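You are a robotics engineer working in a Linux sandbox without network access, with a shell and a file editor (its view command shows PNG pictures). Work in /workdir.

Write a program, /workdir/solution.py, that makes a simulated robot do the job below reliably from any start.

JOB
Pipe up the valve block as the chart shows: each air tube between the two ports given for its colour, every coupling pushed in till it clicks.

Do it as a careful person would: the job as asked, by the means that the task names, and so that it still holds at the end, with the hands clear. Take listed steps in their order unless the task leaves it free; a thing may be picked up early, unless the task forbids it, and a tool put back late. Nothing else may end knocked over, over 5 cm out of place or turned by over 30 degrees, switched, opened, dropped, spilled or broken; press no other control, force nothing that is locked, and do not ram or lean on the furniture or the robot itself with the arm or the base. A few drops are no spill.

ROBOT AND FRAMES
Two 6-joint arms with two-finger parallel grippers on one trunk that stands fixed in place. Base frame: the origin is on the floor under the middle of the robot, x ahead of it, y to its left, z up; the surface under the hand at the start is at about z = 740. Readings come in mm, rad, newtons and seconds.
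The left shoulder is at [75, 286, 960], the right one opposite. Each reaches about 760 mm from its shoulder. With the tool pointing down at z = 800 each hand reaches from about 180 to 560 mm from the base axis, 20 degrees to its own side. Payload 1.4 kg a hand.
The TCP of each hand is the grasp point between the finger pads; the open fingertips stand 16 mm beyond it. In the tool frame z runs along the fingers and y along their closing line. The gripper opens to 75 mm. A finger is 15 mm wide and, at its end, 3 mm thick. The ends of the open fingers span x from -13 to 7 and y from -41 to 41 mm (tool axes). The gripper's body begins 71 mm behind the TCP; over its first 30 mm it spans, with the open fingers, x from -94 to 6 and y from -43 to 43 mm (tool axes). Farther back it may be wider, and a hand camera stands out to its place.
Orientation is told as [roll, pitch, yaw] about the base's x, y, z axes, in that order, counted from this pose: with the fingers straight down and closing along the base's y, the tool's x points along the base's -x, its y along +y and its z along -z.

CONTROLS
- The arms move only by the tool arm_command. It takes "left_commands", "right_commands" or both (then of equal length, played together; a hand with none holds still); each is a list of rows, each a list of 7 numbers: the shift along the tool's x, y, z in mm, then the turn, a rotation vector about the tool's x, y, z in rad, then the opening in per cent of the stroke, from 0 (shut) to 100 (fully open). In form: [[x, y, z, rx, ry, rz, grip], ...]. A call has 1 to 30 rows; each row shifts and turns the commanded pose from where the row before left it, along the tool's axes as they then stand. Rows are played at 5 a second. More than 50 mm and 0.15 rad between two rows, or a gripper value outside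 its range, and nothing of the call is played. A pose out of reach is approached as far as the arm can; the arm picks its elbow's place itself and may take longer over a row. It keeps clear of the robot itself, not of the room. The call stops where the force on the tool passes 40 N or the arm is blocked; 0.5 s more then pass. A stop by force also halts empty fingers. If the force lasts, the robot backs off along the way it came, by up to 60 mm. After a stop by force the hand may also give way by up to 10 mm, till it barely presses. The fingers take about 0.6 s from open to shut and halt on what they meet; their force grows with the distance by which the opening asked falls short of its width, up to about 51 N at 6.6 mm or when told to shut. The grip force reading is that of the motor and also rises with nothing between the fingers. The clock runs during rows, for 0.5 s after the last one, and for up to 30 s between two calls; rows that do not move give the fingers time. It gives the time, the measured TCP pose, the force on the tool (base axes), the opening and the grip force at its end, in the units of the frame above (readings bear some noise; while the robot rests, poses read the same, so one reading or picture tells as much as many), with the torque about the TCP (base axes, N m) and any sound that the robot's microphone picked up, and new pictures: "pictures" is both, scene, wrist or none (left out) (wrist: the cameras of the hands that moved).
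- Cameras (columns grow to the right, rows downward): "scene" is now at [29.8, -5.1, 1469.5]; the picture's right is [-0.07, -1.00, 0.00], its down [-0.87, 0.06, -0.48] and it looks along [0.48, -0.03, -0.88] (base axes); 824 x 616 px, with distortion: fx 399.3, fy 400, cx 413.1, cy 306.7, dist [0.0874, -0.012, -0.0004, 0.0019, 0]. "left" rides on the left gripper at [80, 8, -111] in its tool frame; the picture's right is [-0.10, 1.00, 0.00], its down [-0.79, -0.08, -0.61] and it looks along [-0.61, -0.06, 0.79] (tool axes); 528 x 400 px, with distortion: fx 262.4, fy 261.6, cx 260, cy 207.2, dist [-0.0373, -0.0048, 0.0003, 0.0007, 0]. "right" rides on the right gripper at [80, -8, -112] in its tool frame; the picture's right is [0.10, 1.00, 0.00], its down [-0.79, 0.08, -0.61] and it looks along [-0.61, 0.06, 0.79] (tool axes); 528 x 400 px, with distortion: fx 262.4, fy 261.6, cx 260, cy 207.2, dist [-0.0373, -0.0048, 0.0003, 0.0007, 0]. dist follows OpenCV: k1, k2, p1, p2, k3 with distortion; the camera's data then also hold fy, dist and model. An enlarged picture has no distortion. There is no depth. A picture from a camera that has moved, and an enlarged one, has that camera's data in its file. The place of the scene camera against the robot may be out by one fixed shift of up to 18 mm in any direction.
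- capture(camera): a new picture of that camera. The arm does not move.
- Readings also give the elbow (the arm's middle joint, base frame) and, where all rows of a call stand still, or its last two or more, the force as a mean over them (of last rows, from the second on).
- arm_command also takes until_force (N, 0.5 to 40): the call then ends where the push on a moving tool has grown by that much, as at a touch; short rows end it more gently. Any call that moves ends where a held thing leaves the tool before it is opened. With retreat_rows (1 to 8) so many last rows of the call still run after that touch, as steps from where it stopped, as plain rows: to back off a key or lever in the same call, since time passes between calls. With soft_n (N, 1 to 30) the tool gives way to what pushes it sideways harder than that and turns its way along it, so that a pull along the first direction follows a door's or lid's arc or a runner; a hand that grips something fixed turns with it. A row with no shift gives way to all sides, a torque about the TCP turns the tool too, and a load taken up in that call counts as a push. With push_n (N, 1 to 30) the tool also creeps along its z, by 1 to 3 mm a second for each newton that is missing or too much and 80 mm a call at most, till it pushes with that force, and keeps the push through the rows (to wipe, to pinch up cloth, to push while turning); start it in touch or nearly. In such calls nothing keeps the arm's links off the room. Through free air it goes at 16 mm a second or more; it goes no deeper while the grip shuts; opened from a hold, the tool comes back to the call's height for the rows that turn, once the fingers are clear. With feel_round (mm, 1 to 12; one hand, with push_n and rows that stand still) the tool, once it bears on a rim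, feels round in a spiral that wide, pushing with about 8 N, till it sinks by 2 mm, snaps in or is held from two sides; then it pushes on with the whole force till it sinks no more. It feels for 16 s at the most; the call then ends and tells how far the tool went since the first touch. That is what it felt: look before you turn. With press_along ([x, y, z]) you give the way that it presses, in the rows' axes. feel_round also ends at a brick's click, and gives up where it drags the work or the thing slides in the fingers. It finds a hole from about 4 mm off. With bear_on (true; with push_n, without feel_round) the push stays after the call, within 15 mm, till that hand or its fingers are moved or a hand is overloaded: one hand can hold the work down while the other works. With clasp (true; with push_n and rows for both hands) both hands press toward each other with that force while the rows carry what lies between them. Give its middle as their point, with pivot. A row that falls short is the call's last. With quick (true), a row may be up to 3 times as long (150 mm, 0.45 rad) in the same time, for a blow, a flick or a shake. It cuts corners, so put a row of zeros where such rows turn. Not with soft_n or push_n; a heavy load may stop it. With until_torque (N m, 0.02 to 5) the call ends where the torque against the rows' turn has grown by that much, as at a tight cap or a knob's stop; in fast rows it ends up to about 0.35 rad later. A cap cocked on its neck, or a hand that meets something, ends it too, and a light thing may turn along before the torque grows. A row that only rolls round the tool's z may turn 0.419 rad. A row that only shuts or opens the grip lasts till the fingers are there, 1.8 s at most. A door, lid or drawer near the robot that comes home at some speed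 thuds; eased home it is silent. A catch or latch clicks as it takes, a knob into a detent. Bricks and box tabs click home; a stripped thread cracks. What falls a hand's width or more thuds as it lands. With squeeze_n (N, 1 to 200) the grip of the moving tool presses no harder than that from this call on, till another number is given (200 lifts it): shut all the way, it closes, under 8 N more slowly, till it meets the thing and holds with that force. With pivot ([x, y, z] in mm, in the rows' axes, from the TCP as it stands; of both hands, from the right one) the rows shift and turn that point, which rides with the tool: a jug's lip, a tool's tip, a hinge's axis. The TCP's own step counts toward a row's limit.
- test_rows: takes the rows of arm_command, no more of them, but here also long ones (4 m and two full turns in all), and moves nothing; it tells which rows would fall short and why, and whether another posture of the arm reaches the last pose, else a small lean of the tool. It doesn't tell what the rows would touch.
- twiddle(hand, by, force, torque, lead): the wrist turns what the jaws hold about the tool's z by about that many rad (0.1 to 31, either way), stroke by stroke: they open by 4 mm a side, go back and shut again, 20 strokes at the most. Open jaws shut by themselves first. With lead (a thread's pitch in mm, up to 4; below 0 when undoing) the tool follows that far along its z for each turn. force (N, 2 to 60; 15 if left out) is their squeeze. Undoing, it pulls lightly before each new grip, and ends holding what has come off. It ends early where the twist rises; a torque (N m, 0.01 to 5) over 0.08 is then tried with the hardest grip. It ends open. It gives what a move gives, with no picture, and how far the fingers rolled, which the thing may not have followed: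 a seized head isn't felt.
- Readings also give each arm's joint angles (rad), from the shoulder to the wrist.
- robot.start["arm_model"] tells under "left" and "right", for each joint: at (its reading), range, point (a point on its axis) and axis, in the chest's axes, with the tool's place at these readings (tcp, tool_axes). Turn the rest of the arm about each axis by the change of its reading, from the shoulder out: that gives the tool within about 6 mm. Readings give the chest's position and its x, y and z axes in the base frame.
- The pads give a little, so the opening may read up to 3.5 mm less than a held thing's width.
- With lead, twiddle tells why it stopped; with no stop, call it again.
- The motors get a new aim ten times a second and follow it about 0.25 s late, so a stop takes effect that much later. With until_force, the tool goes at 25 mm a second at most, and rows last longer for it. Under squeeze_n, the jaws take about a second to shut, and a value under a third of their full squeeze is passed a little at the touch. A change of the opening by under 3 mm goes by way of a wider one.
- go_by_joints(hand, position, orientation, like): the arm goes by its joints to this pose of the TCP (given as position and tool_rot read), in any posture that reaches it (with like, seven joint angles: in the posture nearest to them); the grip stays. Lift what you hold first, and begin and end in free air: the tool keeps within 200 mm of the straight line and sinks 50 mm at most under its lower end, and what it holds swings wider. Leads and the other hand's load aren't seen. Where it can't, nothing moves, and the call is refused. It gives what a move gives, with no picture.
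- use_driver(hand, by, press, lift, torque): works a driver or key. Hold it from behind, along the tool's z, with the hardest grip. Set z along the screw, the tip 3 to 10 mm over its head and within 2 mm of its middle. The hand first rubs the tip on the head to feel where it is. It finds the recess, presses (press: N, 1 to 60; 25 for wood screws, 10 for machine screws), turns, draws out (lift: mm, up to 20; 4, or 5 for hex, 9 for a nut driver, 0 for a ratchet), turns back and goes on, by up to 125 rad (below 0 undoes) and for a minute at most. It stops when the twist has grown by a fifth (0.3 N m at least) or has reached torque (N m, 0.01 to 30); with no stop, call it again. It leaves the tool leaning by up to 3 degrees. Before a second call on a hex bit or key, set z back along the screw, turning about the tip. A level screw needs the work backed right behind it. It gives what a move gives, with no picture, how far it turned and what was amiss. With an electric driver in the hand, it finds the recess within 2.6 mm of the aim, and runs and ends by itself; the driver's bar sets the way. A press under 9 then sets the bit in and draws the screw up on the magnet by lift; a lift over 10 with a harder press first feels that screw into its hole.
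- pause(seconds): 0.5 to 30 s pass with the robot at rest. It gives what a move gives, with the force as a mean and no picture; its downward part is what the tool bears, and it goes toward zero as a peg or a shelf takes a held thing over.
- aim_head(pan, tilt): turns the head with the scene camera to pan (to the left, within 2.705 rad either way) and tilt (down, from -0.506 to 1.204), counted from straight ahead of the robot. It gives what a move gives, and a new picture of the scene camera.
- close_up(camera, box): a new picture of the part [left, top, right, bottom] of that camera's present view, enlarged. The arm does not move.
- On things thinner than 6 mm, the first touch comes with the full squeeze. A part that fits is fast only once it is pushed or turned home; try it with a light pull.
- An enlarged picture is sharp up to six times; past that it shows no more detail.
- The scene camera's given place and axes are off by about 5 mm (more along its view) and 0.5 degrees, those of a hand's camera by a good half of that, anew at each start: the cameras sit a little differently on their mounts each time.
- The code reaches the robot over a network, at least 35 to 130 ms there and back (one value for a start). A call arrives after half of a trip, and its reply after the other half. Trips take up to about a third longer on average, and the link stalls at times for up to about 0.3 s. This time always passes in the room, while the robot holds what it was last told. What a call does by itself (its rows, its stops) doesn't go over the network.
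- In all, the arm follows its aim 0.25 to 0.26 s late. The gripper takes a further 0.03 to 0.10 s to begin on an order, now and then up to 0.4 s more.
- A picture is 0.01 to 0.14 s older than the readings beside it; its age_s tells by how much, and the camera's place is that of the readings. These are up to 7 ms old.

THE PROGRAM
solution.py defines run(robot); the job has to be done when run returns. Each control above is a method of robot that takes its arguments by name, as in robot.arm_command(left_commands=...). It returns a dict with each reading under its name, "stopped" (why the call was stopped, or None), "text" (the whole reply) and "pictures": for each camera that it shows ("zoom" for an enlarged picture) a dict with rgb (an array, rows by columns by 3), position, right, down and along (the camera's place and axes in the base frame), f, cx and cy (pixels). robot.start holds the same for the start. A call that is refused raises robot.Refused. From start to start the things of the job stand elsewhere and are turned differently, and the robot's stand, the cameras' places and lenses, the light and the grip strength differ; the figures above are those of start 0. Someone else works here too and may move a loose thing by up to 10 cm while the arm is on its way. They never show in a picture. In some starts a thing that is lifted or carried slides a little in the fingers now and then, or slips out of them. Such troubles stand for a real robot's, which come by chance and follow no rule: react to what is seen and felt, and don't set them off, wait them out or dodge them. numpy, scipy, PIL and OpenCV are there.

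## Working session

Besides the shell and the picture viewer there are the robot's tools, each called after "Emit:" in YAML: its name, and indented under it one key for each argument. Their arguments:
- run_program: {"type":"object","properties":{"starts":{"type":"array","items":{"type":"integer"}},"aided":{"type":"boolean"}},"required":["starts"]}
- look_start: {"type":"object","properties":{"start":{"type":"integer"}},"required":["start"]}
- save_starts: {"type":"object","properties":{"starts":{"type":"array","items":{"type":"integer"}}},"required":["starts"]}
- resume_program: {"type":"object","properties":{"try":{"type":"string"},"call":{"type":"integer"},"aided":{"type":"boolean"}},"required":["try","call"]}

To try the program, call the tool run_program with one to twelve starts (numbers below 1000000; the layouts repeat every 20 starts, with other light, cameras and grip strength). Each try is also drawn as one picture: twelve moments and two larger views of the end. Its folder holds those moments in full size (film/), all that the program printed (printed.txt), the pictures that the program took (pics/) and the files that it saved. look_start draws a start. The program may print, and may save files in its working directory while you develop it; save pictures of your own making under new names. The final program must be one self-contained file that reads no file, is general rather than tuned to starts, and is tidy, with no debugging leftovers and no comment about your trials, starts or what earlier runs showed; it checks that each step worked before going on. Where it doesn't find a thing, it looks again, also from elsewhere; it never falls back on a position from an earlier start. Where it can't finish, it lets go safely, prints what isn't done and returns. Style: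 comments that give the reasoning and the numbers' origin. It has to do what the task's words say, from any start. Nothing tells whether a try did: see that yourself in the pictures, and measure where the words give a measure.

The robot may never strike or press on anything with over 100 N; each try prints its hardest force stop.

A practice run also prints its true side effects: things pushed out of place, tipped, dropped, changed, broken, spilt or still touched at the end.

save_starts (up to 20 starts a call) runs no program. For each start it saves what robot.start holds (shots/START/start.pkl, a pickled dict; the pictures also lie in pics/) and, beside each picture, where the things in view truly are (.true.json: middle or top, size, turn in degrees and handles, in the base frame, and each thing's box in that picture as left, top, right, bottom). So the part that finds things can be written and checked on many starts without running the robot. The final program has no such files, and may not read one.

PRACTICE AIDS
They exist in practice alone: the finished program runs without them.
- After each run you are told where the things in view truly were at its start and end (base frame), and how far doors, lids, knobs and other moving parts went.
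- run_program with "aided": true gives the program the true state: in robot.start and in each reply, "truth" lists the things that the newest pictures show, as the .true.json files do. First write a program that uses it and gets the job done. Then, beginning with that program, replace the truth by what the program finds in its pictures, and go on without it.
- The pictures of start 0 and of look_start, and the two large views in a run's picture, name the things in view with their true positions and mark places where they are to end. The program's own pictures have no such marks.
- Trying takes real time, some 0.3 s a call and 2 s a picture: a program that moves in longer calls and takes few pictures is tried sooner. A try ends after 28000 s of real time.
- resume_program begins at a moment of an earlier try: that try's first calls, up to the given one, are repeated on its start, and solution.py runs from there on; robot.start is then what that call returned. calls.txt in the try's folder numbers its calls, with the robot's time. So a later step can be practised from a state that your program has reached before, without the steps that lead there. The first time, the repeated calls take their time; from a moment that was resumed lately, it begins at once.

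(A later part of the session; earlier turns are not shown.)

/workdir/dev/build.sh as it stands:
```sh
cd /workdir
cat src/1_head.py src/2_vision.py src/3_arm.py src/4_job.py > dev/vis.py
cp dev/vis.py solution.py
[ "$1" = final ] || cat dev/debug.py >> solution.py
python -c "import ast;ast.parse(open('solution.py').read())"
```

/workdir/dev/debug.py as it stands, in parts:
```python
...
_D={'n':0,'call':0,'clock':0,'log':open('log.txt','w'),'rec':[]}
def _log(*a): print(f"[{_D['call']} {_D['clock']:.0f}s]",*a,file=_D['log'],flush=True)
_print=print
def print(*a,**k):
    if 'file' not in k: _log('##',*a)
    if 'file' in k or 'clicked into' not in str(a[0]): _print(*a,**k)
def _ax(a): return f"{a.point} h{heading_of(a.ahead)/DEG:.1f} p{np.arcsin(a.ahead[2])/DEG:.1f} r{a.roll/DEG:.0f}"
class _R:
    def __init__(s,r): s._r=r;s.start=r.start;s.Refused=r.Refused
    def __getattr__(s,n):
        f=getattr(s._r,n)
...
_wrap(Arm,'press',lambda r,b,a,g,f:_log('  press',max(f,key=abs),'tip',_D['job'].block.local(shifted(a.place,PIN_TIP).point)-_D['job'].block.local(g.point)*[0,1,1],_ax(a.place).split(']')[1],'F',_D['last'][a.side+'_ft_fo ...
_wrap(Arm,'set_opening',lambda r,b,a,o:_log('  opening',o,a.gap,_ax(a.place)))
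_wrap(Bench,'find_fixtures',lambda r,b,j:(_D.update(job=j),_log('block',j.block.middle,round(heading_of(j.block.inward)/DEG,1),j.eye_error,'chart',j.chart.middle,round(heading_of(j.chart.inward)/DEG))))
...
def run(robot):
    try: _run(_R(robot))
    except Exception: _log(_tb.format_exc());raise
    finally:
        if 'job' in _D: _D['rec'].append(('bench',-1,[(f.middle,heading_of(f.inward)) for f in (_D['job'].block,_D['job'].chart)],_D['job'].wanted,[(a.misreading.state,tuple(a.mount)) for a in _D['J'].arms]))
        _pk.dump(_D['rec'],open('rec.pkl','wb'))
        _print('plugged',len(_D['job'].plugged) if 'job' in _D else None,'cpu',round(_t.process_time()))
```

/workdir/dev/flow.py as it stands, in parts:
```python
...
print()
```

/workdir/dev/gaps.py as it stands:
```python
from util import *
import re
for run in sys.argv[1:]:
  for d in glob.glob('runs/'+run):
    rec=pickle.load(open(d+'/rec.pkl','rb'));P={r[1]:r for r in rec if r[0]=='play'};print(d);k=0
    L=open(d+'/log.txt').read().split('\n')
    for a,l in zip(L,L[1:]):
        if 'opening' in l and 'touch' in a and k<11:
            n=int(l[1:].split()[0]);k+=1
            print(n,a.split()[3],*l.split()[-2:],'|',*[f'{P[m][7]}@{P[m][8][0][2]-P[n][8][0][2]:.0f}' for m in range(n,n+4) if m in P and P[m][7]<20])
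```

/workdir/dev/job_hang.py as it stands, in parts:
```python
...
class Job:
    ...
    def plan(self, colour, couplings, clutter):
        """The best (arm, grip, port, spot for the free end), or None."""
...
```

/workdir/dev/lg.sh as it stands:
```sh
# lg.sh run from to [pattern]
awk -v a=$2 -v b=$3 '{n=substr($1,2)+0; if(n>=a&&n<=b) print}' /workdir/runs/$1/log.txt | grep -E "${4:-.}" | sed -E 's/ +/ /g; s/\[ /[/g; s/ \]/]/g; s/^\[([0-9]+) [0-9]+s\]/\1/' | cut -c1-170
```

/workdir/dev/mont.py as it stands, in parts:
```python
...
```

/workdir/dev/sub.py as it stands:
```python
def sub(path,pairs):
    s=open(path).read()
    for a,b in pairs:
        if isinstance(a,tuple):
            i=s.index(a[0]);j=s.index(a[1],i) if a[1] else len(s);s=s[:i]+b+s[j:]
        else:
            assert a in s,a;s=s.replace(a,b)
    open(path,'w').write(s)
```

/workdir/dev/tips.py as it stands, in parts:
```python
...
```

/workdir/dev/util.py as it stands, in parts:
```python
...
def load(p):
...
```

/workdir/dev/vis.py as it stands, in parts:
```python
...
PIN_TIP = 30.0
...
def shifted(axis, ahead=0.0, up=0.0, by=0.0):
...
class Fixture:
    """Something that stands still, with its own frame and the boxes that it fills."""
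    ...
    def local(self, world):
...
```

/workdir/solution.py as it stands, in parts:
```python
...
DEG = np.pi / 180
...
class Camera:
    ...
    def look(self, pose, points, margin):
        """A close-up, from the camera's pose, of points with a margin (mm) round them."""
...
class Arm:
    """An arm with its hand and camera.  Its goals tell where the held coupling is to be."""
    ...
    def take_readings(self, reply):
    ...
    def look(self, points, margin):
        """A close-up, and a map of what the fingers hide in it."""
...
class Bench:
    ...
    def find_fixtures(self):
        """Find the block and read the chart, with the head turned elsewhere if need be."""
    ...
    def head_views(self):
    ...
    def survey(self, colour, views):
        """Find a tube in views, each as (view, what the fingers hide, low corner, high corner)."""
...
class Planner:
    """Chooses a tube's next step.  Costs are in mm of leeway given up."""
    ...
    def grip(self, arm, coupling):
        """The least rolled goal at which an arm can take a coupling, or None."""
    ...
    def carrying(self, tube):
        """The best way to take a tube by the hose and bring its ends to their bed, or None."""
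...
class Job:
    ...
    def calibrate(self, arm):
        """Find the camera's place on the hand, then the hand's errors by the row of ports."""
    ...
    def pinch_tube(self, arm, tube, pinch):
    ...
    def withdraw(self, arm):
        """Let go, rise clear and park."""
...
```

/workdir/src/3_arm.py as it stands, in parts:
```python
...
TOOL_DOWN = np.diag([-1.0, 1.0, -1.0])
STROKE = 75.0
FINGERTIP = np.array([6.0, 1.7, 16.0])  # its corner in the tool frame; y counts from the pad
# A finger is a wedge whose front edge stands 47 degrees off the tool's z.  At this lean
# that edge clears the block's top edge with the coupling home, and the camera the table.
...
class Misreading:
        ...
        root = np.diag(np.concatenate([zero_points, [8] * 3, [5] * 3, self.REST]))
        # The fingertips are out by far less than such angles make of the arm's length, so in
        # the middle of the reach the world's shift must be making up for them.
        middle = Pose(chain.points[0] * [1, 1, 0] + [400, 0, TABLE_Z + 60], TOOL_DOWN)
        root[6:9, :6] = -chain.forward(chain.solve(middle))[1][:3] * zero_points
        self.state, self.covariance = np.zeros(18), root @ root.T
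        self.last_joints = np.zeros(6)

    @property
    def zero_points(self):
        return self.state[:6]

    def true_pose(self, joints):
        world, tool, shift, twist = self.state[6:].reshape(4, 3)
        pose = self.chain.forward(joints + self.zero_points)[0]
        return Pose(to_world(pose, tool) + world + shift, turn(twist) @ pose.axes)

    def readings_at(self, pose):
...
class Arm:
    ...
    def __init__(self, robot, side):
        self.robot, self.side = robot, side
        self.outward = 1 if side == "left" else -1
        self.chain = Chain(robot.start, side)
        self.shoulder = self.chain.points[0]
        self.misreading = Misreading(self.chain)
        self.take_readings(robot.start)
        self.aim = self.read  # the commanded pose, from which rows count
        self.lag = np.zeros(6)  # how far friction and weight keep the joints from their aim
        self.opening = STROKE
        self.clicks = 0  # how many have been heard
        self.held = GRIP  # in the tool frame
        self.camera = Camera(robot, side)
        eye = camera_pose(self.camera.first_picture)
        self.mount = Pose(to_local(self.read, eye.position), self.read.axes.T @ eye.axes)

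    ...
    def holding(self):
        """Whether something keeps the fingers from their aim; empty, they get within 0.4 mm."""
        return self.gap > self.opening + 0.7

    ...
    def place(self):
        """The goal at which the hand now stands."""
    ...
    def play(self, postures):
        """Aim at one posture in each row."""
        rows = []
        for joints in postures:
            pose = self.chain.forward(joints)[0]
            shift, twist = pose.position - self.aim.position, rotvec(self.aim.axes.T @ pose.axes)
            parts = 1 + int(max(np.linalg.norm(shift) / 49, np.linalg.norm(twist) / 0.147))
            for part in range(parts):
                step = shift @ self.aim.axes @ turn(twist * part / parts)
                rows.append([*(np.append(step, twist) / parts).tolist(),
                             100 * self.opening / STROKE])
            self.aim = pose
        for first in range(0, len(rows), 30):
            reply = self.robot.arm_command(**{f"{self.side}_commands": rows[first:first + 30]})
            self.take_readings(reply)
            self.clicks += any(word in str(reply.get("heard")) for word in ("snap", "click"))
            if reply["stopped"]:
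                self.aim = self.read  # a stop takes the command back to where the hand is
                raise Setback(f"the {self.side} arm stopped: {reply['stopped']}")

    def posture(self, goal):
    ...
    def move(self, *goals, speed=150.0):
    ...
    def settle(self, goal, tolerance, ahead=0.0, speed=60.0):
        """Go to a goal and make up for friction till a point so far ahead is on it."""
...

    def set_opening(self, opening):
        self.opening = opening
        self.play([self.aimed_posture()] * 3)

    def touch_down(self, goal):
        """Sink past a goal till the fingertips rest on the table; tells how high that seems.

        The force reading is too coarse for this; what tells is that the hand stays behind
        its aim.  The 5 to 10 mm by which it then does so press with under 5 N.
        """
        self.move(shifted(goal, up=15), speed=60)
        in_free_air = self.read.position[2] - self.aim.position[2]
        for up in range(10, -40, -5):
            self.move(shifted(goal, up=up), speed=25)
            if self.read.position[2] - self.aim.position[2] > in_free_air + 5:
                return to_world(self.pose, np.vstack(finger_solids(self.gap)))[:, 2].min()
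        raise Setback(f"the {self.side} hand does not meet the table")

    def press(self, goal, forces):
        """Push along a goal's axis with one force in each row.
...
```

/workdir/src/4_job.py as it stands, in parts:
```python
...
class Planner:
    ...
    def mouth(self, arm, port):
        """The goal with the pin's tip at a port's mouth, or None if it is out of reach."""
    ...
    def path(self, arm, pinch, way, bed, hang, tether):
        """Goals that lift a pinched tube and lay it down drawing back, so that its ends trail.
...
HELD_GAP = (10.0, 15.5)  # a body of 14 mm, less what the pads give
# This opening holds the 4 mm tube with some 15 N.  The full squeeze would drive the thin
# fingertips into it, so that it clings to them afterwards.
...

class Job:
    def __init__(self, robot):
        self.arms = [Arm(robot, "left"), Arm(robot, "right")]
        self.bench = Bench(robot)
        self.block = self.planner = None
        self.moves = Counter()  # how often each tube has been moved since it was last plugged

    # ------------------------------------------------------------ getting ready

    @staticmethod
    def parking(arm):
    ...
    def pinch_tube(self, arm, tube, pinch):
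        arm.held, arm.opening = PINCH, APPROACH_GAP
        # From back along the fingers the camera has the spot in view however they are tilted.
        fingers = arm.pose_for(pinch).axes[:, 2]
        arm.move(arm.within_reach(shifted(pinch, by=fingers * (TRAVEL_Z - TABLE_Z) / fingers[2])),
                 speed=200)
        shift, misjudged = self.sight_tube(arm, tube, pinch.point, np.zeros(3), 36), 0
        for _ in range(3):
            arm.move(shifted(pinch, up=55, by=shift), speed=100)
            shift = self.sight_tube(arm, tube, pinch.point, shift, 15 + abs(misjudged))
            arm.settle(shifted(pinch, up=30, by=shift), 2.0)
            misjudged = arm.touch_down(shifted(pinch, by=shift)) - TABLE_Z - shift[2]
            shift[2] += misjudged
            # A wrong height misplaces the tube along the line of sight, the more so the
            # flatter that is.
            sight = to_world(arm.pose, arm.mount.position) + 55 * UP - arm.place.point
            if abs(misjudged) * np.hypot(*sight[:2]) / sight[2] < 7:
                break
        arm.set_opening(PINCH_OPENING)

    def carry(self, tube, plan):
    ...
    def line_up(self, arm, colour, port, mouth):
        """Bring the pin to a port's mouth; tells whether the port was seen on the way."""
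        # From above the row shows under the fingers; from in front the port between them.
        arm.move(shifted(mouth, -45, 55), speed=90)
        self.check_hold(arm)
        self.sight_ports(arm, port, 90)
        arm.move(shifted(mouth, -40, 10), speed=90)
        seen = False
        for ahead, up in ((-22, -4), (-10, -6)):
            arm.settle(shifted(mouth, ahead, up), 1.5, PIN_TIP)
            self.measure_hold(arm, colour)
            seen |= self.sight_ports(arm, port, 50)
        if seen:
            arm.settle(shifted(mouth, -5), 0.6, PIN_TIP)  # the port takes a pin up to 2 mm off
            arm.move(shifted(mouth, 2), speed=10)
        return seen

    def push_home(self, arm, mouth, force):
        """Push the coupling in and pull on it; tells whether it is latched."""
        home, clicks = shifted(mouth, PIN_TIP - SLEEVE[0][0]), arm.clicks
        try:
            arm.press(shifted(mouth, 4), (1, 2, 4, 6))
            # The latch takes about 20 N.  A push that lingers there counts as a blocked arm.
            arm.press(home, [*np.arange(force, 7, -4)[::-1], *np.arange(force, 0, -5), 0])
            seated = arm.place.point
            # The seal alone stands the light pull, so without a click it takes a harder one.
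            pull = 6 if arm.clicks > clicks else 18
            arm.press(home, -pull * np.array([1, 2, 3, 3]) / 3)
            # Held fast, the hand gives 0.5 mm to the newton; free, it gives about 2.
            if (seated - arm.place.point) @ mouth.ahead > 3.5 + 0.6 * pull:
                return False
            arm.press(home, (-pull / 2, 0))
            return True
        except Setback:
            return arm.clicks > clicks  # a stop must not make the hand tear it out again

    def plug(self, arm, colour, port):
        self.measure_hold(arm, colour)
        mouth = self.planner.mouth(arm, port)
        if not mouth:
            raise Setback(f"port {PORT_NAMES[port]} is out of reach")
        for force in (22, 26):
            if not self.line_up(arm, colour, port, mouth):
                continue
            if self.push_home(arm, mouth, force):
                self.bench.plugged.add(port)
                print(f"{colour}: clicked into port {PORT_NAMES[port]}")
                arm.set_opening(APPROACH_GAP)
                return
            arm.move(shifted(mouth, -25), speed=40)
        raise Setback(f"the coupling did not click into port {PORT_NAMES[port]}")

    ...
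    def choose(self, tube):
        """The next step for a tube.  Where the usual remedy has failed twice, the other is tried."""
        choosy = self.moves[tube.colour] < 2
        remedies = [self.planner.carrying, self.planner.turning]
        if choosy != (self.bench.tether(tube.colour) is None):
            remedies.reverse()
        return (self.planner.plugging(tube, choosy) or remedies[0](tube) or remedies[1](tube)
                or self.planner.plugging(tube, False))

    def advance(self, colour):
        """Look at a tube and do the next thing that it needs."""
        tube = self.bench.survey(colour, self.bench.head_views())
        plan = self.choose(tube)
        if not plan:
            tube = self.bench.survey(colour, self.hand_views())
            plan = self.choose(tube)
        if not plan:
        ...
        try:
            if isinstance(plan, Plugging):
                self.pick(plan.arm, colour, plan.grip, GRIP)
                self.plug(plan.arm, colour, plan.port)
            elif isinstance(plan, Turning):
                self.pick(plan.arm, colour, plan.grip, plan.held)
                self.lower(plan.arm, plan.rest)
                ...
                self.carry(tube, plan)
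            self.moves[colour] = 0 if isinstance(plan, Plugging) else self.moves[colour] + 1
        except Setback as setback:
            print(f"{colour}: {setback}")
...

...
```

View /tmp/a.png

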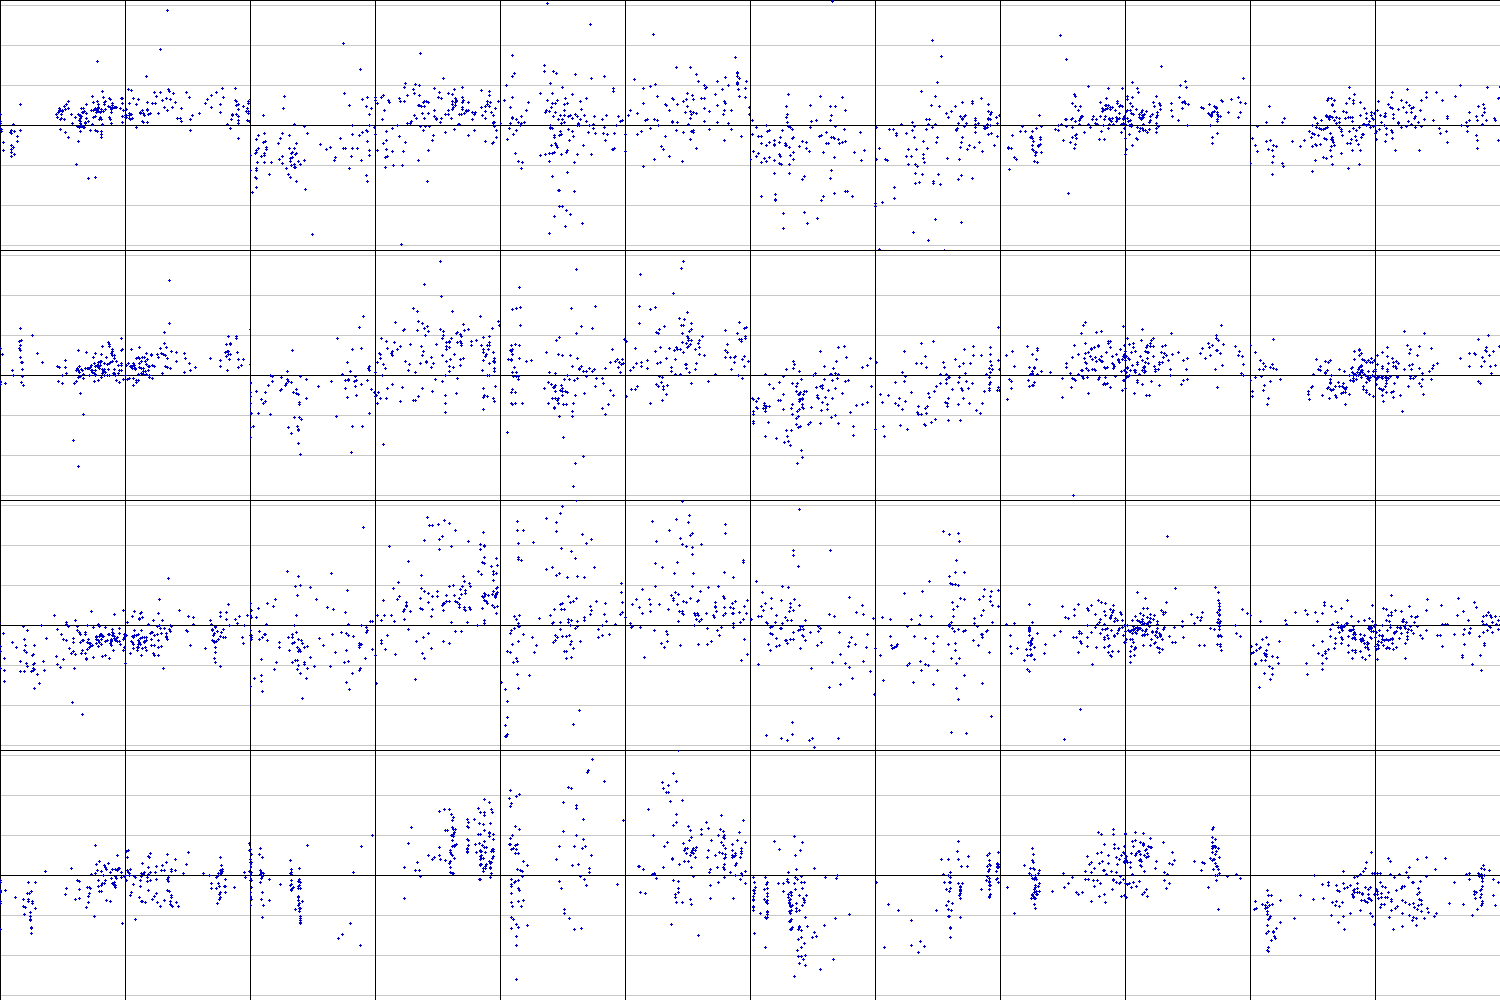

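```bash
cd /workdir && cat > dev/seq.py <<'E'
from util import *
import vis as S,re
rec=pickle.load(open(f'runs/{sys.argv[1]}/rec.pkl','rb'));P={r[1]:r for r in rec if r[0]=='play'};B=S.Fixture(*rec[-1][2][0],())
for a,b in zip(sys.argv[2::2],sys.argv[3::2]):
    N=[n for n in range(int(a),int(b)+1) if n in P];q0=P[N[0]][4]
    for n in N:
        r=P[n];f=lambda v:' '.join(f'{x:4.0f}' for x in v*1e3)
        print(n,'aim',f(r[3]-q0),'| q',f(r[4]-q0),'|',B.local(r[8][0]+30*r[8][1]).round(1))
    print()
E
python dev/seq.py 024_start3 190 196 212 219 716 722 362 369
```

```text
190 aim    3    9  -16   11    0   -4 | q    0    0    0    0    0    0 | [  -5.5 -136.9    0.1]
191 aim    2   13  -26   21   -0   -9 | q    1   11  -26   24    0  -11 | [  -6.  -137.4   -0.2]
192 aim   -0    8  -16   14   -1   -5 | q   -2   12  -17   17   -1   -4 | [  -5.2 -135.1   -3.3]
193 aim    0    3  -13   12   -0   -6 | q   -0    9  -11    9    1   -7 | [  -5.6 -136.    -2.7]
194 aim   -0    0  -15   15   -1   -5 | q   -2   10  -14   15    1   -7 | [  -4.9 -134.7   -3.1]
195 aim    0   -3  -14   14   -2   -4 | q   -2    2   -6    9   -2   -6 | [  -5.2 -135.6   -0.4]
196 aim  -10   19  -57   31   -8  -13 | q  -10    9  -37   26  -10  -15 | [  -0.2 -136.4    4.5]

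212 aim    2   10  -23   17   -1    2 | q    0    0    0    0    0    0 | [  -4.9 -136.6   -0.7]
213 aim    2   13  -35   32   -1    3 | q   -0    8  -27   27   -1   -1 | [  -4.8 -136.9    0.7]
214 aim    2   10  -26   27   -0    5 | q    0    9  -29   29    1    1 | [  -4.8 -136.8    0.8]
215 aim    1    7  -17   20   -1    6 | q   -3    8  -22   25   -2   -1 | [  -4.3 -135.4   -0.9]
216 aim    3    4  -13   17    0    7 | q   -0    6   -4   10   -0    5 | [  -6.1 -134.9   -4.5]
217 aim    2    3  -21   24    0    5 | q   -0    9  -14   22   -2    7 | [  -6.7 -134.7   -4.4]
218 aim    2   -1  -22   22    1    2 | q   -1    7  -22   24   -0    3 | [  -4.6 -136.2    0.1]
219 aim   -8   22  -67   40   -5   -8 | q   -9   22  -71   55  -12   -7 | [   0.6 -137.5    4.4]

716 aim   -2   -2    5  -14   -4  -10 | q    0    0    0    0    0    0 | [ -5.7 136.2  -2.8]
717 aim   -3   -8    3   -9   -5  -10 | q   -6   -4    2   -5   -9   -7 | [ -4.1 136.7  -1.3]
718 aim    1  -10   -0    0   -0   -6 | q   -2   -3   -6   15   -4    1 | [ -5.9 136.5  -1.8]
719 aim    1  -12    2   -5    1   -7 | q   -5   -7   -7   12   -2   -0 | [ -3.8 137.    0.5]
720 aim    4  -13    5   -8    1   -7 | q   -2   -6   -6   10   -5   -2 | [ -4.4 135.4   0.4]
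721 aim    4  -13    8   -9    3   -6 | q   -1   -7   -3    7   -4   -2 | [ -5.1 135.5  -0.1]
722 aim   -6    2  -20   -1   -3  -15 | q   -7   -4  -25   14   -5   -4 | [  1.8 134.1   4.4]

362 aim    4    2    2   -6   -3   -5 | q    0    0    0    0    0    0 | [-8.8 94.1 -5.8]
365 aim   -3   -3  -15   11   -5  -13 | q   -7   -1  -13   12   -7  -15 | [-4.9 94.1 -2.3]
366 aim   -3   -8  -14   15   -3  -12 | q   -8   -2  -12   15   -8  -15 | [-5.3 94.9 -2.3]
367 aim   -2  -12  -13   16   -1  -10 | q   -9   -2  -16   25   -4  -11 | [-5.4 97.  -2.7]
368 aim   -1  -17  -11   11   -1  -12 | q   -6   -8  -12   16   -0  -12 | [-4.6 95.   0.4]
369 aim  -11   -1  -38   19   -7  -22 | q  -13   -7  -31   26  -12  -19 | [ 0.1 93.4  4. ]
```

```bash
cd /workdir && sh dev/lg.sh 024_start3 768 786 | cut -c1-130; python dev/ov.py c3 w500 024_start3 769 772 776
```

```text
771 survey green ['[388.7 -3.8 747.] h-46.5 p-0.1 r0 L[-99.6 52.7]'] 389
771 plan ('Plugging', 'right', '[388.7 -3.8 747.] h-46.5 p-0.1 r0', '4') 0.0s
773 sight [385.5 -5.9 747.7] h-45.8 p-2.1 r0 d [-0.7 -3.7 0.7] [0.31, 0.87]
775 settle 2 [-0.3 0.5 0.1] lag [0 10 -3 1 -3 -4]
776 ## green: the coupling is not where it was seen
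780 survey green ['[385.9 -4.4 747.] h-83.8 p0.0 r0 L[-102.4 52.1]'] 385
780 plan ('Plugging', 'left', '[385.9 -4.4 747.] h-83.8 p0.0 r0', '4') 0.0s
782 sight [385. -9.4 746.7] h-86.9 p-2.2 r0 d [4.9 -1.4 -0.3] [0.44, 0.51, 0.31]
784 settle 2 [0.4 0.3 0.2] lag [4 3 4 -7 5 -5]
785 ## green: the coupling is not where it was seen
```

View /tmp/a.png

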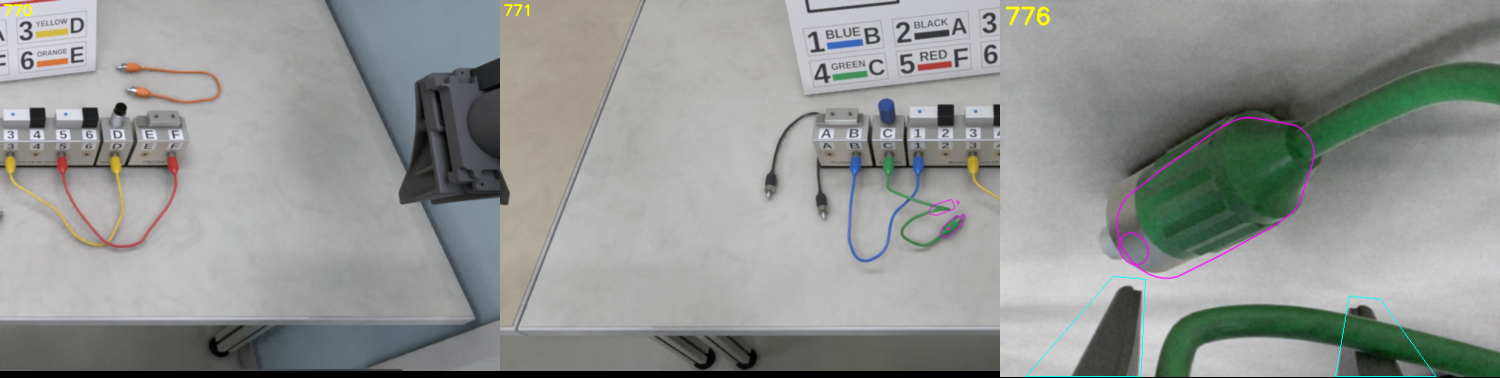

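```bash
cd /workdir && cat > /tmp/e.py <<'E'
import sys;sys.path.insert(0,'dev')
from sub import sub
sub('src/3_arm.py',[
('''they get within 0.4 mm."""
        return self.gap > self.opening + 0.7''','''they get within 0.6 mm."""
        return self.gap > self.opening + 0.8'''),
("    def set_opening(",'''    def creep(self, goals):
        """Go on by short steps, making up for friction after each, till something is met.

        A joint that has to reverse sticks at first, which throws the fingers 5 mm off.  As
        long as the hand keeps advancing, corrections only speed a joint up or slow it down.
        """
        for count, goal in enumerate(goals):
            joints = self.posture(goal)
            self.play([joints + self.lag])
            if count > 2 and (goal.point - self.place.point) @ goal.ahead > 2.5:
                return
            self.lag = self.lag + 0.5 * (joints - self.joints)

    def set_opening('''),
])
sub('src/4_job.py',[
(("# This opening holds","\n\nclass Job"),'''# This opening holds the 4 mm tube with some 10 N.  From 1.5 mm down the gripper shuts with
# all its force, which drives the fingertips into the tube so that it clings to them.
PINCH_OPENING = 1.8
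'''),
("shifted(mouth, -40, 10), speed=90","shifted(mouth, -45, 10), speed=90"),
("((-22, -4), (-10, -6))","((-32, -1), (-21, -4))"),
("up), 1.5, PIN_TIP)","up), 2.0, PIN_TIP)"),
(("            arm.settle(shifted(mouth, -5)","        return seen"),'''            arm.creep([shifted(mouth, -15, -2), *(shifted(mouth, ahead) for ahead in (-10, -6, -3, 0, 3))])
'''),
(("            # The seal alone stands","            return True\n        except"),'''            if arm.clicks > clicks:
                arm.press(home, (-2, -4, -6, -6))
            else:  # the seal alone would stand so light a pull
                arm.move(shifted(mouth, -10), speed=25)
            # Held fast, the hand gives 3 to 6 mm; free, it comes back by 15 or more.
            if (seated - arm.place.point) @ mouth.ahead > 9:
                return False
            arm.press(home, (-3, 0))
'''),
("for force in (22, 26):","for force in (22, 24, 26):"),
("choosy = self.moves[tube.colour] < 2","choosy = self.moves[tube.colour] < 3"),
("failed twice","failed thrice"),
("            self.moves[colour] = 0 if isinstance(plan, Plugging) else self.moves[colour] + 1\n",""),
("                self.plug(plan.arm, colour, plan.port)\n","                self.plug(plan.arm, colour, plan.port)\n                self.moves[colour] = 0\n"),
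("        try:\n            if isinstance(plan, Plugging):","        self.moves[colour] += 1\n        try:\n            if isinstance(plan, Plugging):"),
])
sub('dev/debug.py',[
("    if 'file' in k or 'clicked into' not in str(a[0]): _print(*a,**k)","""    if 'file' in k or 'clicked into' not in str(a[0]): _print(*a,**k)
    if 'file' not in k and 'clicked into' not in str(a[0]) and 'Not done' not in a[0]:
        _D['n']+=1
        if _D['n']>=9: raise _Abort
class _Abort(Exception): pass"""),
("    except Exception: _log","    except _Abort: pass\n    except Exception: _log"),
])
E
python /tmp/e.py && sh dev/build.sh
```

```text
(no output)
```

Emit:
run_program:
  starts: [1]

```text
start 1: the program ran to its end; ended at 585 s after 489 calls; force stops 0; side effects: none; picture: runs/027_start1/film.png
truly, at the start (base frame, mm): blue air tube middle [449.0, 384.0, 743.0]; blue coupling middle [438.0, 290.0, 747.0], turned -172.0 degrees; blue coupling middle [487.0, 298.0, 747.0], turned -172.0 degrees; black air tube middle [625.0, 369.0, 743.0]; black coupling middle [625.0, 275.0, 747.0], turned -164.0 degrees; black coupling middle [673.0, 289.0, 747.0], turned -164.0 degrees; yellow air tube middle [461.0, -430.0, 743.0]; yellow coupling middle [431.0, -340.0, 747.0], turned 3.0 degrees; yellow coupling middle [481.0, -338.0, 747.0], turned 3.0 degrees; green air tube middle [382.0, 263.0, 743.0]; green coupling middle [374.0, 169.0, 747.0], turned -169.0 degrees; green coupling middle [423.0, 179.0, 747.0], turned -169.0 degrees; red air tube middle [324.0, -298.0, 743.0]; red coupling middle [323.0, -204.0, 747.0], turned -14.0 degrees; red coupling middle [372.0, -217.0, 747.0], turned -14.0 degrees; orange air tube middle [605.0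, -384.0, 743.0]
truly, at the end (base frame, mm): blue air tube middle [385.0, 142.0, 766.0]; blue coupling middle [473.0, 99.0, 782.0], turned -90.0 degrees; blue coupling middle [473.0, 186.0, 782.0], turned -91.0 degrees; black air tube middle [624.0, 372.0, 743.0]; black coupling middle [624.0, 278.0, 747.0], turned -166.0 degrees; black coupling middle [672.0, 293.0, 747.0], turned -164.0 degrees; yellow air tube middle [440.0, -120.0, 744.0]; yellow coupling middle [407.0, -258.0, 747.0], turned 167.0 degrees; yellow coupling middle [393.0, -83.0, 747.0], turned -178.0 degrees; green air tube middle [392.0, 62.0, 766.0]; green coupling middle [473.0, -15.0, 782.0], turned -90.0 degrees; green coupling middle [473.0, 140.0, 782.0], turned -90.0 degrees; red air tube middle [324.0, -298.0, 743.0]; red coupling middle [323.0, -204.0, 747.0], turned -14.0 degrees; red coupling middle [372.0, -217.0, 747.0], turned -14.0 degrees; orange air tube middle [381.0, -123.0, 755.0]
green: the left arm stopped: stopped in row 2 (left hand): the held thing left the tool; the commanded pose is now the measured one
yellow: the right arm stopped: stopped in row 3 (right hand): the held thing left the tool; the commanded pose is now the measured one
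yellow: the tube is not in the fingers
yellow: the right arm stopped: stopped in row 3 (right hand): the held thing left the tool; the commanded pose is now the measured one
yellow: the coupling is not where it was seen
yellow: the coupling is not where it was seen
blue: the tube is not in the fingers
orange: the right arm stopped: stopped in row 2 (right hand): the held thing left the tool; the commanded pose is now the measured one
black: the left arm stopped: stopped in row 2 (left hand): the held thing left the tool; the commanded pose is now the measured one
plugged 6 cpu 38
```

```bash
cd /workdir; python dev/flow.py '027*'; python dev/gaps.py '027*'; python dev/tips.py '027*' | cut -d q -f1
```

```text
== 027_start1
green 34 -79°(-64,184) -79°(-112,174) >Cl !47 left arm stopped: stopped in row 2 (left h | 52 -84°(-64,194) -76°(-115,183) >Cl | 73 -29°(-106,34) -24°(-76,99) >Pl4 | 111 25°(-72,87) >PlC 
yellow 153 95°(-4,-355) 94°(-54,-357) >Cr !166 right arm stopped: stopped in row 3 (right | 171 96°(-3,-356) 94°(-54,-358) >Cr !183 tube is not in fingers | 188 93°(-54,-357) 99°(-2,-360) >Cr !199 right arm stopped: stopped in row 3 (right | 204 91°(-55,-353) 106°(3,-364) >Tr !206 coupling is not where it was seen | 210 91°(-55,-353) 89°(1,-364) >Tr !212 coupling is not where it was seen | 216 91°(-55,-353) 106°(3,-364) >Tr 
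blue 236 -82°(0,301) -82°(-49,294) >Cl !249 tube is not in fingers | 254 -80°(-50,300) -87°(0,312) >Cl | 274 -28°(-99,174) -24°(-71,240) >Pl1 | 312 34°(-67,226) >PlB 
orange 347 114°(112,-308) 114°(66,-329) >Cr !358 right arm stopped: stopped in row 2 (right | 363 123°(66,-322) 121°(120,-321) >Cr | 383 44°(-112,-130) 41°(-136,-100) >Pr6 | 418 -37°(-93,-136) >PrE 
black 473 -73°(137,278) -73°(181,290) >Cl !486 left arm stopped: stopped in row 2 (left h 
runs/027_start1
65 -1.7 p-0.1 r1 | 3.3@0 3.3@31 3.3@254 3.3@26
183 -0.3 p0.5 r-0 | 2.1@0
249 -0.3 p0.4 r0 | 1.9@0
266 -0.1 p0.6 r0 | 3.1@0 3.1@30 3.1@249 3.1@24
374 -1.3 p42.4 r-0 | 3.0@0 3.0@27 3.1@250
runs/027_start1
103 l 4 snap [-1.2 0.5 0. ] [-0.3 0.4 -0.2] [4. 1.1 0.6] [ 7.9 -0.1 0.5] 
145 l C snap [-2. 0.2 0.2] [-0.7 0.2 -0.1] [2.9 1. 1.5] [6.8 0.1 0.5] 
304 l 1 snap [-0.4 0. 0.3] [0.8 0. 0.3] [5.1 1.1 0.8] [ 8.7 -0.3 0.6] 
339 l B snap [-0.5 0. 0.1] [ 0.7 0.3 -0.1] [4.3 0.8 1.5] [ 8.7 -0.8 0. ] 
410 r 6 snap [-1.8 -0.4 0.4] [-0.3 -0.2 0.6] [ 2.9 -0.8 1.3] [6.7 0.5 0.9] 
446 r E MISS [-0.4 -0.4 0.6] [ 2.1 0. -1.1] [ 4.1 -1. -0.4] [ 2.4 -0.5 -2.9] 
465 r E MISS [-1. -0.2 -0.2] [-0.2 -0.8 -2.4] [ 1.9 -1.3 -1.3] [ 0.5 -0.9 -3.7] 
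```

```bash
cd /workdir && cat > dev/x_pinch.py <<'E'

def _work(self):
    for arm in self.arms: self.withdraw(arm)
    self.bench.find_fixtures()
    self.block, self.planner = self.bench.block, Planner(self.bench, self.arms)
    for arm in self.arms:
        self.calibrate(arm);self.withdraw(arm)
    so=Arm.set_opening;M={}
    def so2(a,o):
        if o!=PINCH_OPENING: return so(a,o)
        os,sq=M['m']
        r=a.robot.arm_command(**{a.side+'_commands':[[0]*6+[x/.75] for x in os]},squeeze_n=sq);a.take_readings(r);a.opening=os[-1]
        if r['stopped']: a.aim=a.read
        M['o']=f"{'STOP' if r['stopped'] else ''} {a.gap}/{r[a.side+'_gripper_force']}"
    Arm.set_opening=so2
    for colour in COLOURS:
        for m in METHODS:
            M['m']=m;M['o']=''
            tube=self.bench.survey(colour,self.bench.head_views());plan=self.planner.carrying(tube);arm=plan.arm
            try:
                self.pinch_tube(arm,tube,plan.grip);p=arm.place
                arm.move(shifted(p,up=30),speed=90);M['o']+=f" up {arm.gap}/{_D['last'][arm.side+'_gripper_force']}"
                arm.look(arm.place.point,8);M['o']+=f" @{_D['call']}"
                arm.move(shifted(p,up=3),speed=90)
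            except Setback as e: M['o']+=' '+str(e)[45:75]
            _print(colour,round(np.arcsin(plan.grip.ahead[2])/DEG),METHODS.index(m),M['o'])
            self.withdraw(arm)
Job.work=_work
E
sh dev/build.sh; cat dev/x_pinch.py >> solution.py; cat >> solution.py <<'E'
COLOURS=('green','yellow','blue','red','black','orange')
METHODS=[((14,9,5.2,2,2,2),200),((0,)*6,20),((8,0,0,0,0,0,0,0),7)]
E
```

```text
(no output)
```

Emit:
run_program:
  starts: [1]
  aided: true

```text
start 1: the program ran to its end; ended at 450 s after 389 calls; force stops 0; side effects: none; picture: runs/028_start1/film.png
truly, at the start (base frame, mm): blue air tube middle [449.0, 384.0, 743.0]; blue coupling middle [438.0, 290.0, 747.0], turned -172.0 degrees; blue coupling middle [487.0, 298.0, 747.0], turned -172.0 degrees; black air tube middle [625.0, 369.0, 743.0]; black coupling middle [625.0, 275.0, 747.0], turned -164.0 degrees; black coupling middle [673.0, 289.0, 747.0], turned -164.0 degrees; yellow air tube middle [461.0, -430.0, 743.0]; yellow coupling middle [431.0, -340.0, 747.0], turned 3.0 degrees; yellow coupling middle [481.0, -338.0, 747.0], turned 3.0 degrees; green air tube middle [382.0, 263.0, 743.0]; green coupling middle [374.0, 169.0, 747.0], turned -169.0 degrees; green coupling middle [423.0, 179.0, 747.0], turned -169.0 degrees; red air tube middle [324.0, -298.0, 743.0]; red coupling middle [323.0, -204.0, 747.0], turned -14.0 degrees; red coupling middle [372.0, -217.0, 747.0], turned -14.0 degrees; orange air tube middle [605.0, -384.0, 743.0]
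truly, at the end (base frame, mm): blue air tube middle [445.0, 409.0, 743.0]; blue coupling middle [435.0, 309.0, 747.0], turned -168.0 degrees; blue coupling middle [486.0, 331.0, 747.0], turned -176.0 degrees; black air tube middle [619.0, 375.0, 743.0]; black coupling middle [620.0, 287.0, 747.0], turned -159.0 degrees; black coupling middle [672.0, 290.0, 747.0], turned -158.0 degrees; yellow air tube middle [464.0, -431.0, 743.0]; yellow coupling middle [432.0, -336.0, 747.0], turned 7.0 degrees; yellow coupling middle [482.0, -346.0, 747.0], turned 7.0 degrees; green air tube middle [380.0, 288.0, 743.0]; green coupling middle [371.0, 187.0, 747.0], turned -167.0 degrees; green coupling middle [422.0, 213.0, 747.0], turned -177.0 degrees; red air tube middle [319.0, -312.0, 743.0]; red coupling middle [315.0, -218.0, 747.0], turned -21.0 degrees; red coupling middle [370.0, -233.0, 747.0], turned -8.0 degrees; orange air tube middle [613.0, -386.0, 743.0]
green 0 0 STOP 3.6/9.1 hand): the held thing left the
green 0 1  3.0/17.7 up 3.1/17.9 @67
green 0 2  4.3/4.1 up 3.4/7.3 @87
yellow 0 0 STOP 3.4/10.0 up 3.1/15.6 @108
yellow 42 1  2.9/18.7 up 2.9/18.6 @127
yellow 42 2  2.4/28.5 up 2.4/29.1 @146
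blue 0 0 STOP 3.4/7.7 hand): the held thing left the
blue 0 1  2.9/19.0 up 2.9/20.0 @189
blue 0 2  3.4/9.2 up 3.4/9.6 @209
red 0 0  2.2/44.3 up 2.2/44.1 @229
red 0 1  3.1/25.1 up 3.1/24.0 @249
red 0 2  3.9/5.1 up 3.6/6.9 @271
black 28 0  4.0/0.5 hand): the held thing left the
black 28 1  1.6/30.8 up 1.6/30.2 @309
black 28 2  3.4/7.8 up 3.4/8.2 @328
orange 42 0 STOP 3.1/7.1 t hand): the held thing left t
orange 42 1  1.1/34.9 up 1.1/34.1 @366
orange 42 2  3.1/11.5 up 3.1/11.8 @385
Not done: the black tube is not in port A.
Not done: the black tube is not in port 2.
Not done: the blue tube is not in port B.
Not done: the blue tube is not in port 1.
Not done: the green tube is not in port C.
Not done: the green tube is not in port 4.
Not done: the yellow tube is not in port 3.
Not done: the yellow tube is not in port D.
Not done: the red tube is not in port 5.
Not done: the red tube is not in port F.
Not done: the orange tube is not in port 6.
Not done: the orange tube is not in port E.
plugged 0 cpu 27
```

```bash
cd /workdir && sed -n '84,87p;206,208p' runs/028_start1/calls.txt | cut -c1-120; cat > /tmp/e.py <<'E'
import sys;sys.path.insert(0,'dev')
from sub import sub
sub('src/3_arm.py',[
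(('        """Whether something keeps the fingers','    @property\n    def pose'),'''        return self.opening == 0 and self.gap > 0.7  # empty, they shut to within 0.4 mm

'''),
("        self.opening = STROKE\n","        self.opening, self.squeeze = STROKE, FULL_SQUEEZE\n"),
("STROKE = 75.0\n","STROKE = 75.0\nFULL_SQUEEZE = 200\n"),
('''                rows.append([*(np.append(step, twist) / parts).tolist(),
                             100 * self.opening / STROKE])
            self.aim = pose
''','''                rows.append(np.append(step, twist) / parts)
            self.aim = pose
        self.send(rows)

    def send(self, steps):
        rows = [[*step.tolist(), 100 * self.opening / STROKE] for step in steps]
'''),
('''self.robot.arm_command(**{f"{self.side}_commands": rows[first:first + 30]})''','''self.robot.arm_command(squeeze_n=self.squeeze,
                                           **{f"{self.side}_commands": rows[first:first + 30]})'''),
(("    def set_opening(","    def touch_down"),'''    def set_opening(self, opening, squeeze=FULL_SQUEEZE, rows=3):
        self.opening, self.squeeze = opening, squeeze
        self.send(np.zeros((rows, 6)))

'''),
])
sub('src/4_job.py',[
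(("# This opening holds","\n\nclass Job"),''),
("        arm.set_opening(PINCH_OPENING)\n",'''        # Shutting at speed would drive the thin fingertips into the tube, which then clings
        # to them.  Under 8 N they shut slowly.
        arm.set_opening(8.0, rows=1)
        arm.set_opening(0.0, squeeze=7, rows=7)
        arm.set_opening(0.0, squeeze=14)
'''),
])
sub('dev/debug.py',[("lambda r,b,a,o:_log('  opening',o,a.gap,","lambda r,b,a,o,**k:_log('  opening',o,a.gap,_D['last'][a.side+'_gripper_force'],")])
E
python /tmp/e.py && sh dev/build.sh
```

```text
84 86.8 s arm_command
85 90.2 s arm_command
86 92.0 s arm_command
87 92.0 s close_up
206 226.6 s arm_command
207 229.9 s arm_command
208 231.1 s arm_command
```

Emit:
run_program:
  starts: [21,30]

```text
start 21: the program ran to its end; ended at 872 s after 729 calls; force stops 0; side effects: none; picture: runs/029_start21/film.png
truly, at the start (base frame, mm): blue air tube middle [449.0, 384.0, 743.0]; blue coupling middle [438.0, 290.0, 747.0], turned -172.0 degrees; blue coupling middle [487.0, 298.0, 747.0], turned -172.0 degrees; black air tube middle [624.0, 369.0, 743.0]; yellow air tube middle [461.0, -430.0, 743.0]; yellow coupling middle [431.0, -340.0, 747.0], turned 3.0 degrees; yellow coupling middle [481.0, -338.0, 747.0], turned 3.0 degrees; green air tube middle [381.0, 263.0, 743.0]; green coupling middle [374.0, 169.0, 747.0], turned -169.0 degrees; green coupling middle [423.0, 179.0, 747.0], turned -169.0 degrees; red air tube middle [324.0, -298.0, 743.0]; red coupling middle [323.0, -204.0, 747.0], turned -14.0 degrees; red coupling middle [372.0, -217.0, 747.0], turned -14.0 degrees; orange air tube middle [605.0, -384.0, 743.0]; orange coupling middle [545.0, -311.0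, 747.0], turned 24.0 degrees; orange coupling middle [591.0, -291.0, 747.0], turned 24.0 degrees
truly, at the end (base frame, mm): blue air tube middle [385.0, 143.0, 767.0]; blue coupling middle [473.0, 99.0, 782.0], turned -90.0 degrees; blue coupling middle [473.0, 186.0, 782.0], turned -90.0 degrees; black air tube middle [393.0, 141.0, 767.0]; black coupling middle [473.0, 61.0, 782.0], turned -90.0 degrees; black coupling middle [473.0, 224.0, 782.0], turned -91.0 degrees; yellow air tube middle [391.0, -53.0, 765.0]; yellow coupling middle [473.0, 23.0, 782.0], turned -90.0 degrees; yellow coupling middle [473.0, -132.0, 782.0], turned -90.0 degrees; green air tube middle [392.0, 63.0, 764.0]; green coupling middle [473.0, -15.0, 782.0], turned -90.0 degrees; green coupling middle [473.0, 140.0, 782.0], turned -90.0 degrees; red air tube middle [392.0, -134.0, 765.0]; red coupling middle [473.0, -53.0, 782.0], turned -90.0 degrees; red coupling middle [472.0, -216.0, 781.0], turned -90.0 degrees; orange air tube middle [385.0, -135.0, 771.0]
orange: the tube is not in the fingers
orange: the tube is not in the fingers
orange: the tube is not in the fingers
orange: the tube is not in the fingers
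orange: the tube is not in the fingers
plugged 12 cpu 49

start 30: the program ran to its end; ended at 881 s after 751 calls; force stops 0; side effects: none; picture: runs/029_start30/film.png
truly, at the start (base frame, mm): blue air tube middle [479.0, 356.0, 744.0]; blue coupling middle [426.0, 282.0, 747.0], turned 156.0 degrees; blue coupling middle [471.0, 261.0, 747.0], turned 156.0 degrees; black air tube middle [591.0, 481.0, 743.0]; yellow air tube middle [481.0, -337.0, 743.0]; yellow coupling middle [428.0, -259.0, 747.0], turned 19.0 degrees; yellow coupling middle [476.0, -243.0, 747.0], turned 19.0 degrees; green air tube middle [414.0, 502.0, 743.0]; green coupling middle [403.0, 408.0, 747.0], turned -171.0 degrees; green coupling middle [452.0, 416.0, 747.0], turned -171.0 degrees; red air tube middle [327.0, -325.0, 743.0]; red coupling middle [337.0, -232.0, 747.0], turned -21.0 degrees; red coupling middle [383.0, -250.0, 747.0], turned -21.0 degrees; orange air tube middle [582.0, -338.0, 743.0]; orange coupling middle [556.0, -248.0, 747.0], turned 0.0 degrees; orange coupling middle [607.0, -247.0, 747.0], turned 0.0 degrees
truly, at the end (base frame, mm): blue air tube middle [386.0, 186.0, 766.0]; blue coupling middle [472.0, 149.0, 781.0], turned -90.0 degrees; blue coupling middle [473.0, 236.0, 782.0], turned -91.0 degrees; black air tube middle [414.0, 191.0, 777.0]; black coupling middle [473.0, 274.0, 782.0], turned 92.0 degrees; black coupling middle [473.0, 111.0, 782.0], turned 90.0 degrees; yellow air tube middle [391.0, -4.0, 765.0]; yellow coupling middle [472.0, 73.0, 781.0], turned -89.0 degrees; yellow coupling middle [473.0, -82.0, 782.0], turned -90.0 degrees; green air tube middle [392.0, 111.0, 765.0]; green coupling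 middle [473.0, 35.0, 782.0], turned -91.0 degrees; green coupling middle [473.0, 190.0, 782.0], turned -90.0 degrees; red air tube middle [393.0, -84.0, 766.0]; red coupling middle [473.0, -3.0, 782.0], turned -90.0 degrees; red coupling middle [473.0, -166.0, 782.0], turned -90.0 degrees; orange air tube middle [385.0, -84.0, 766.0]
black: the tube is not where it was seen
black: the tube is not where it was seen
black: the coupling is not where it was seen
black: the coupling is not where it was seen
black: the coupling is not where it was seen
black: the coupling is not where it was seen
black: the coupling is not where it was seen
black: the coupling did not click into port A
plugged 12 cpu 54
```

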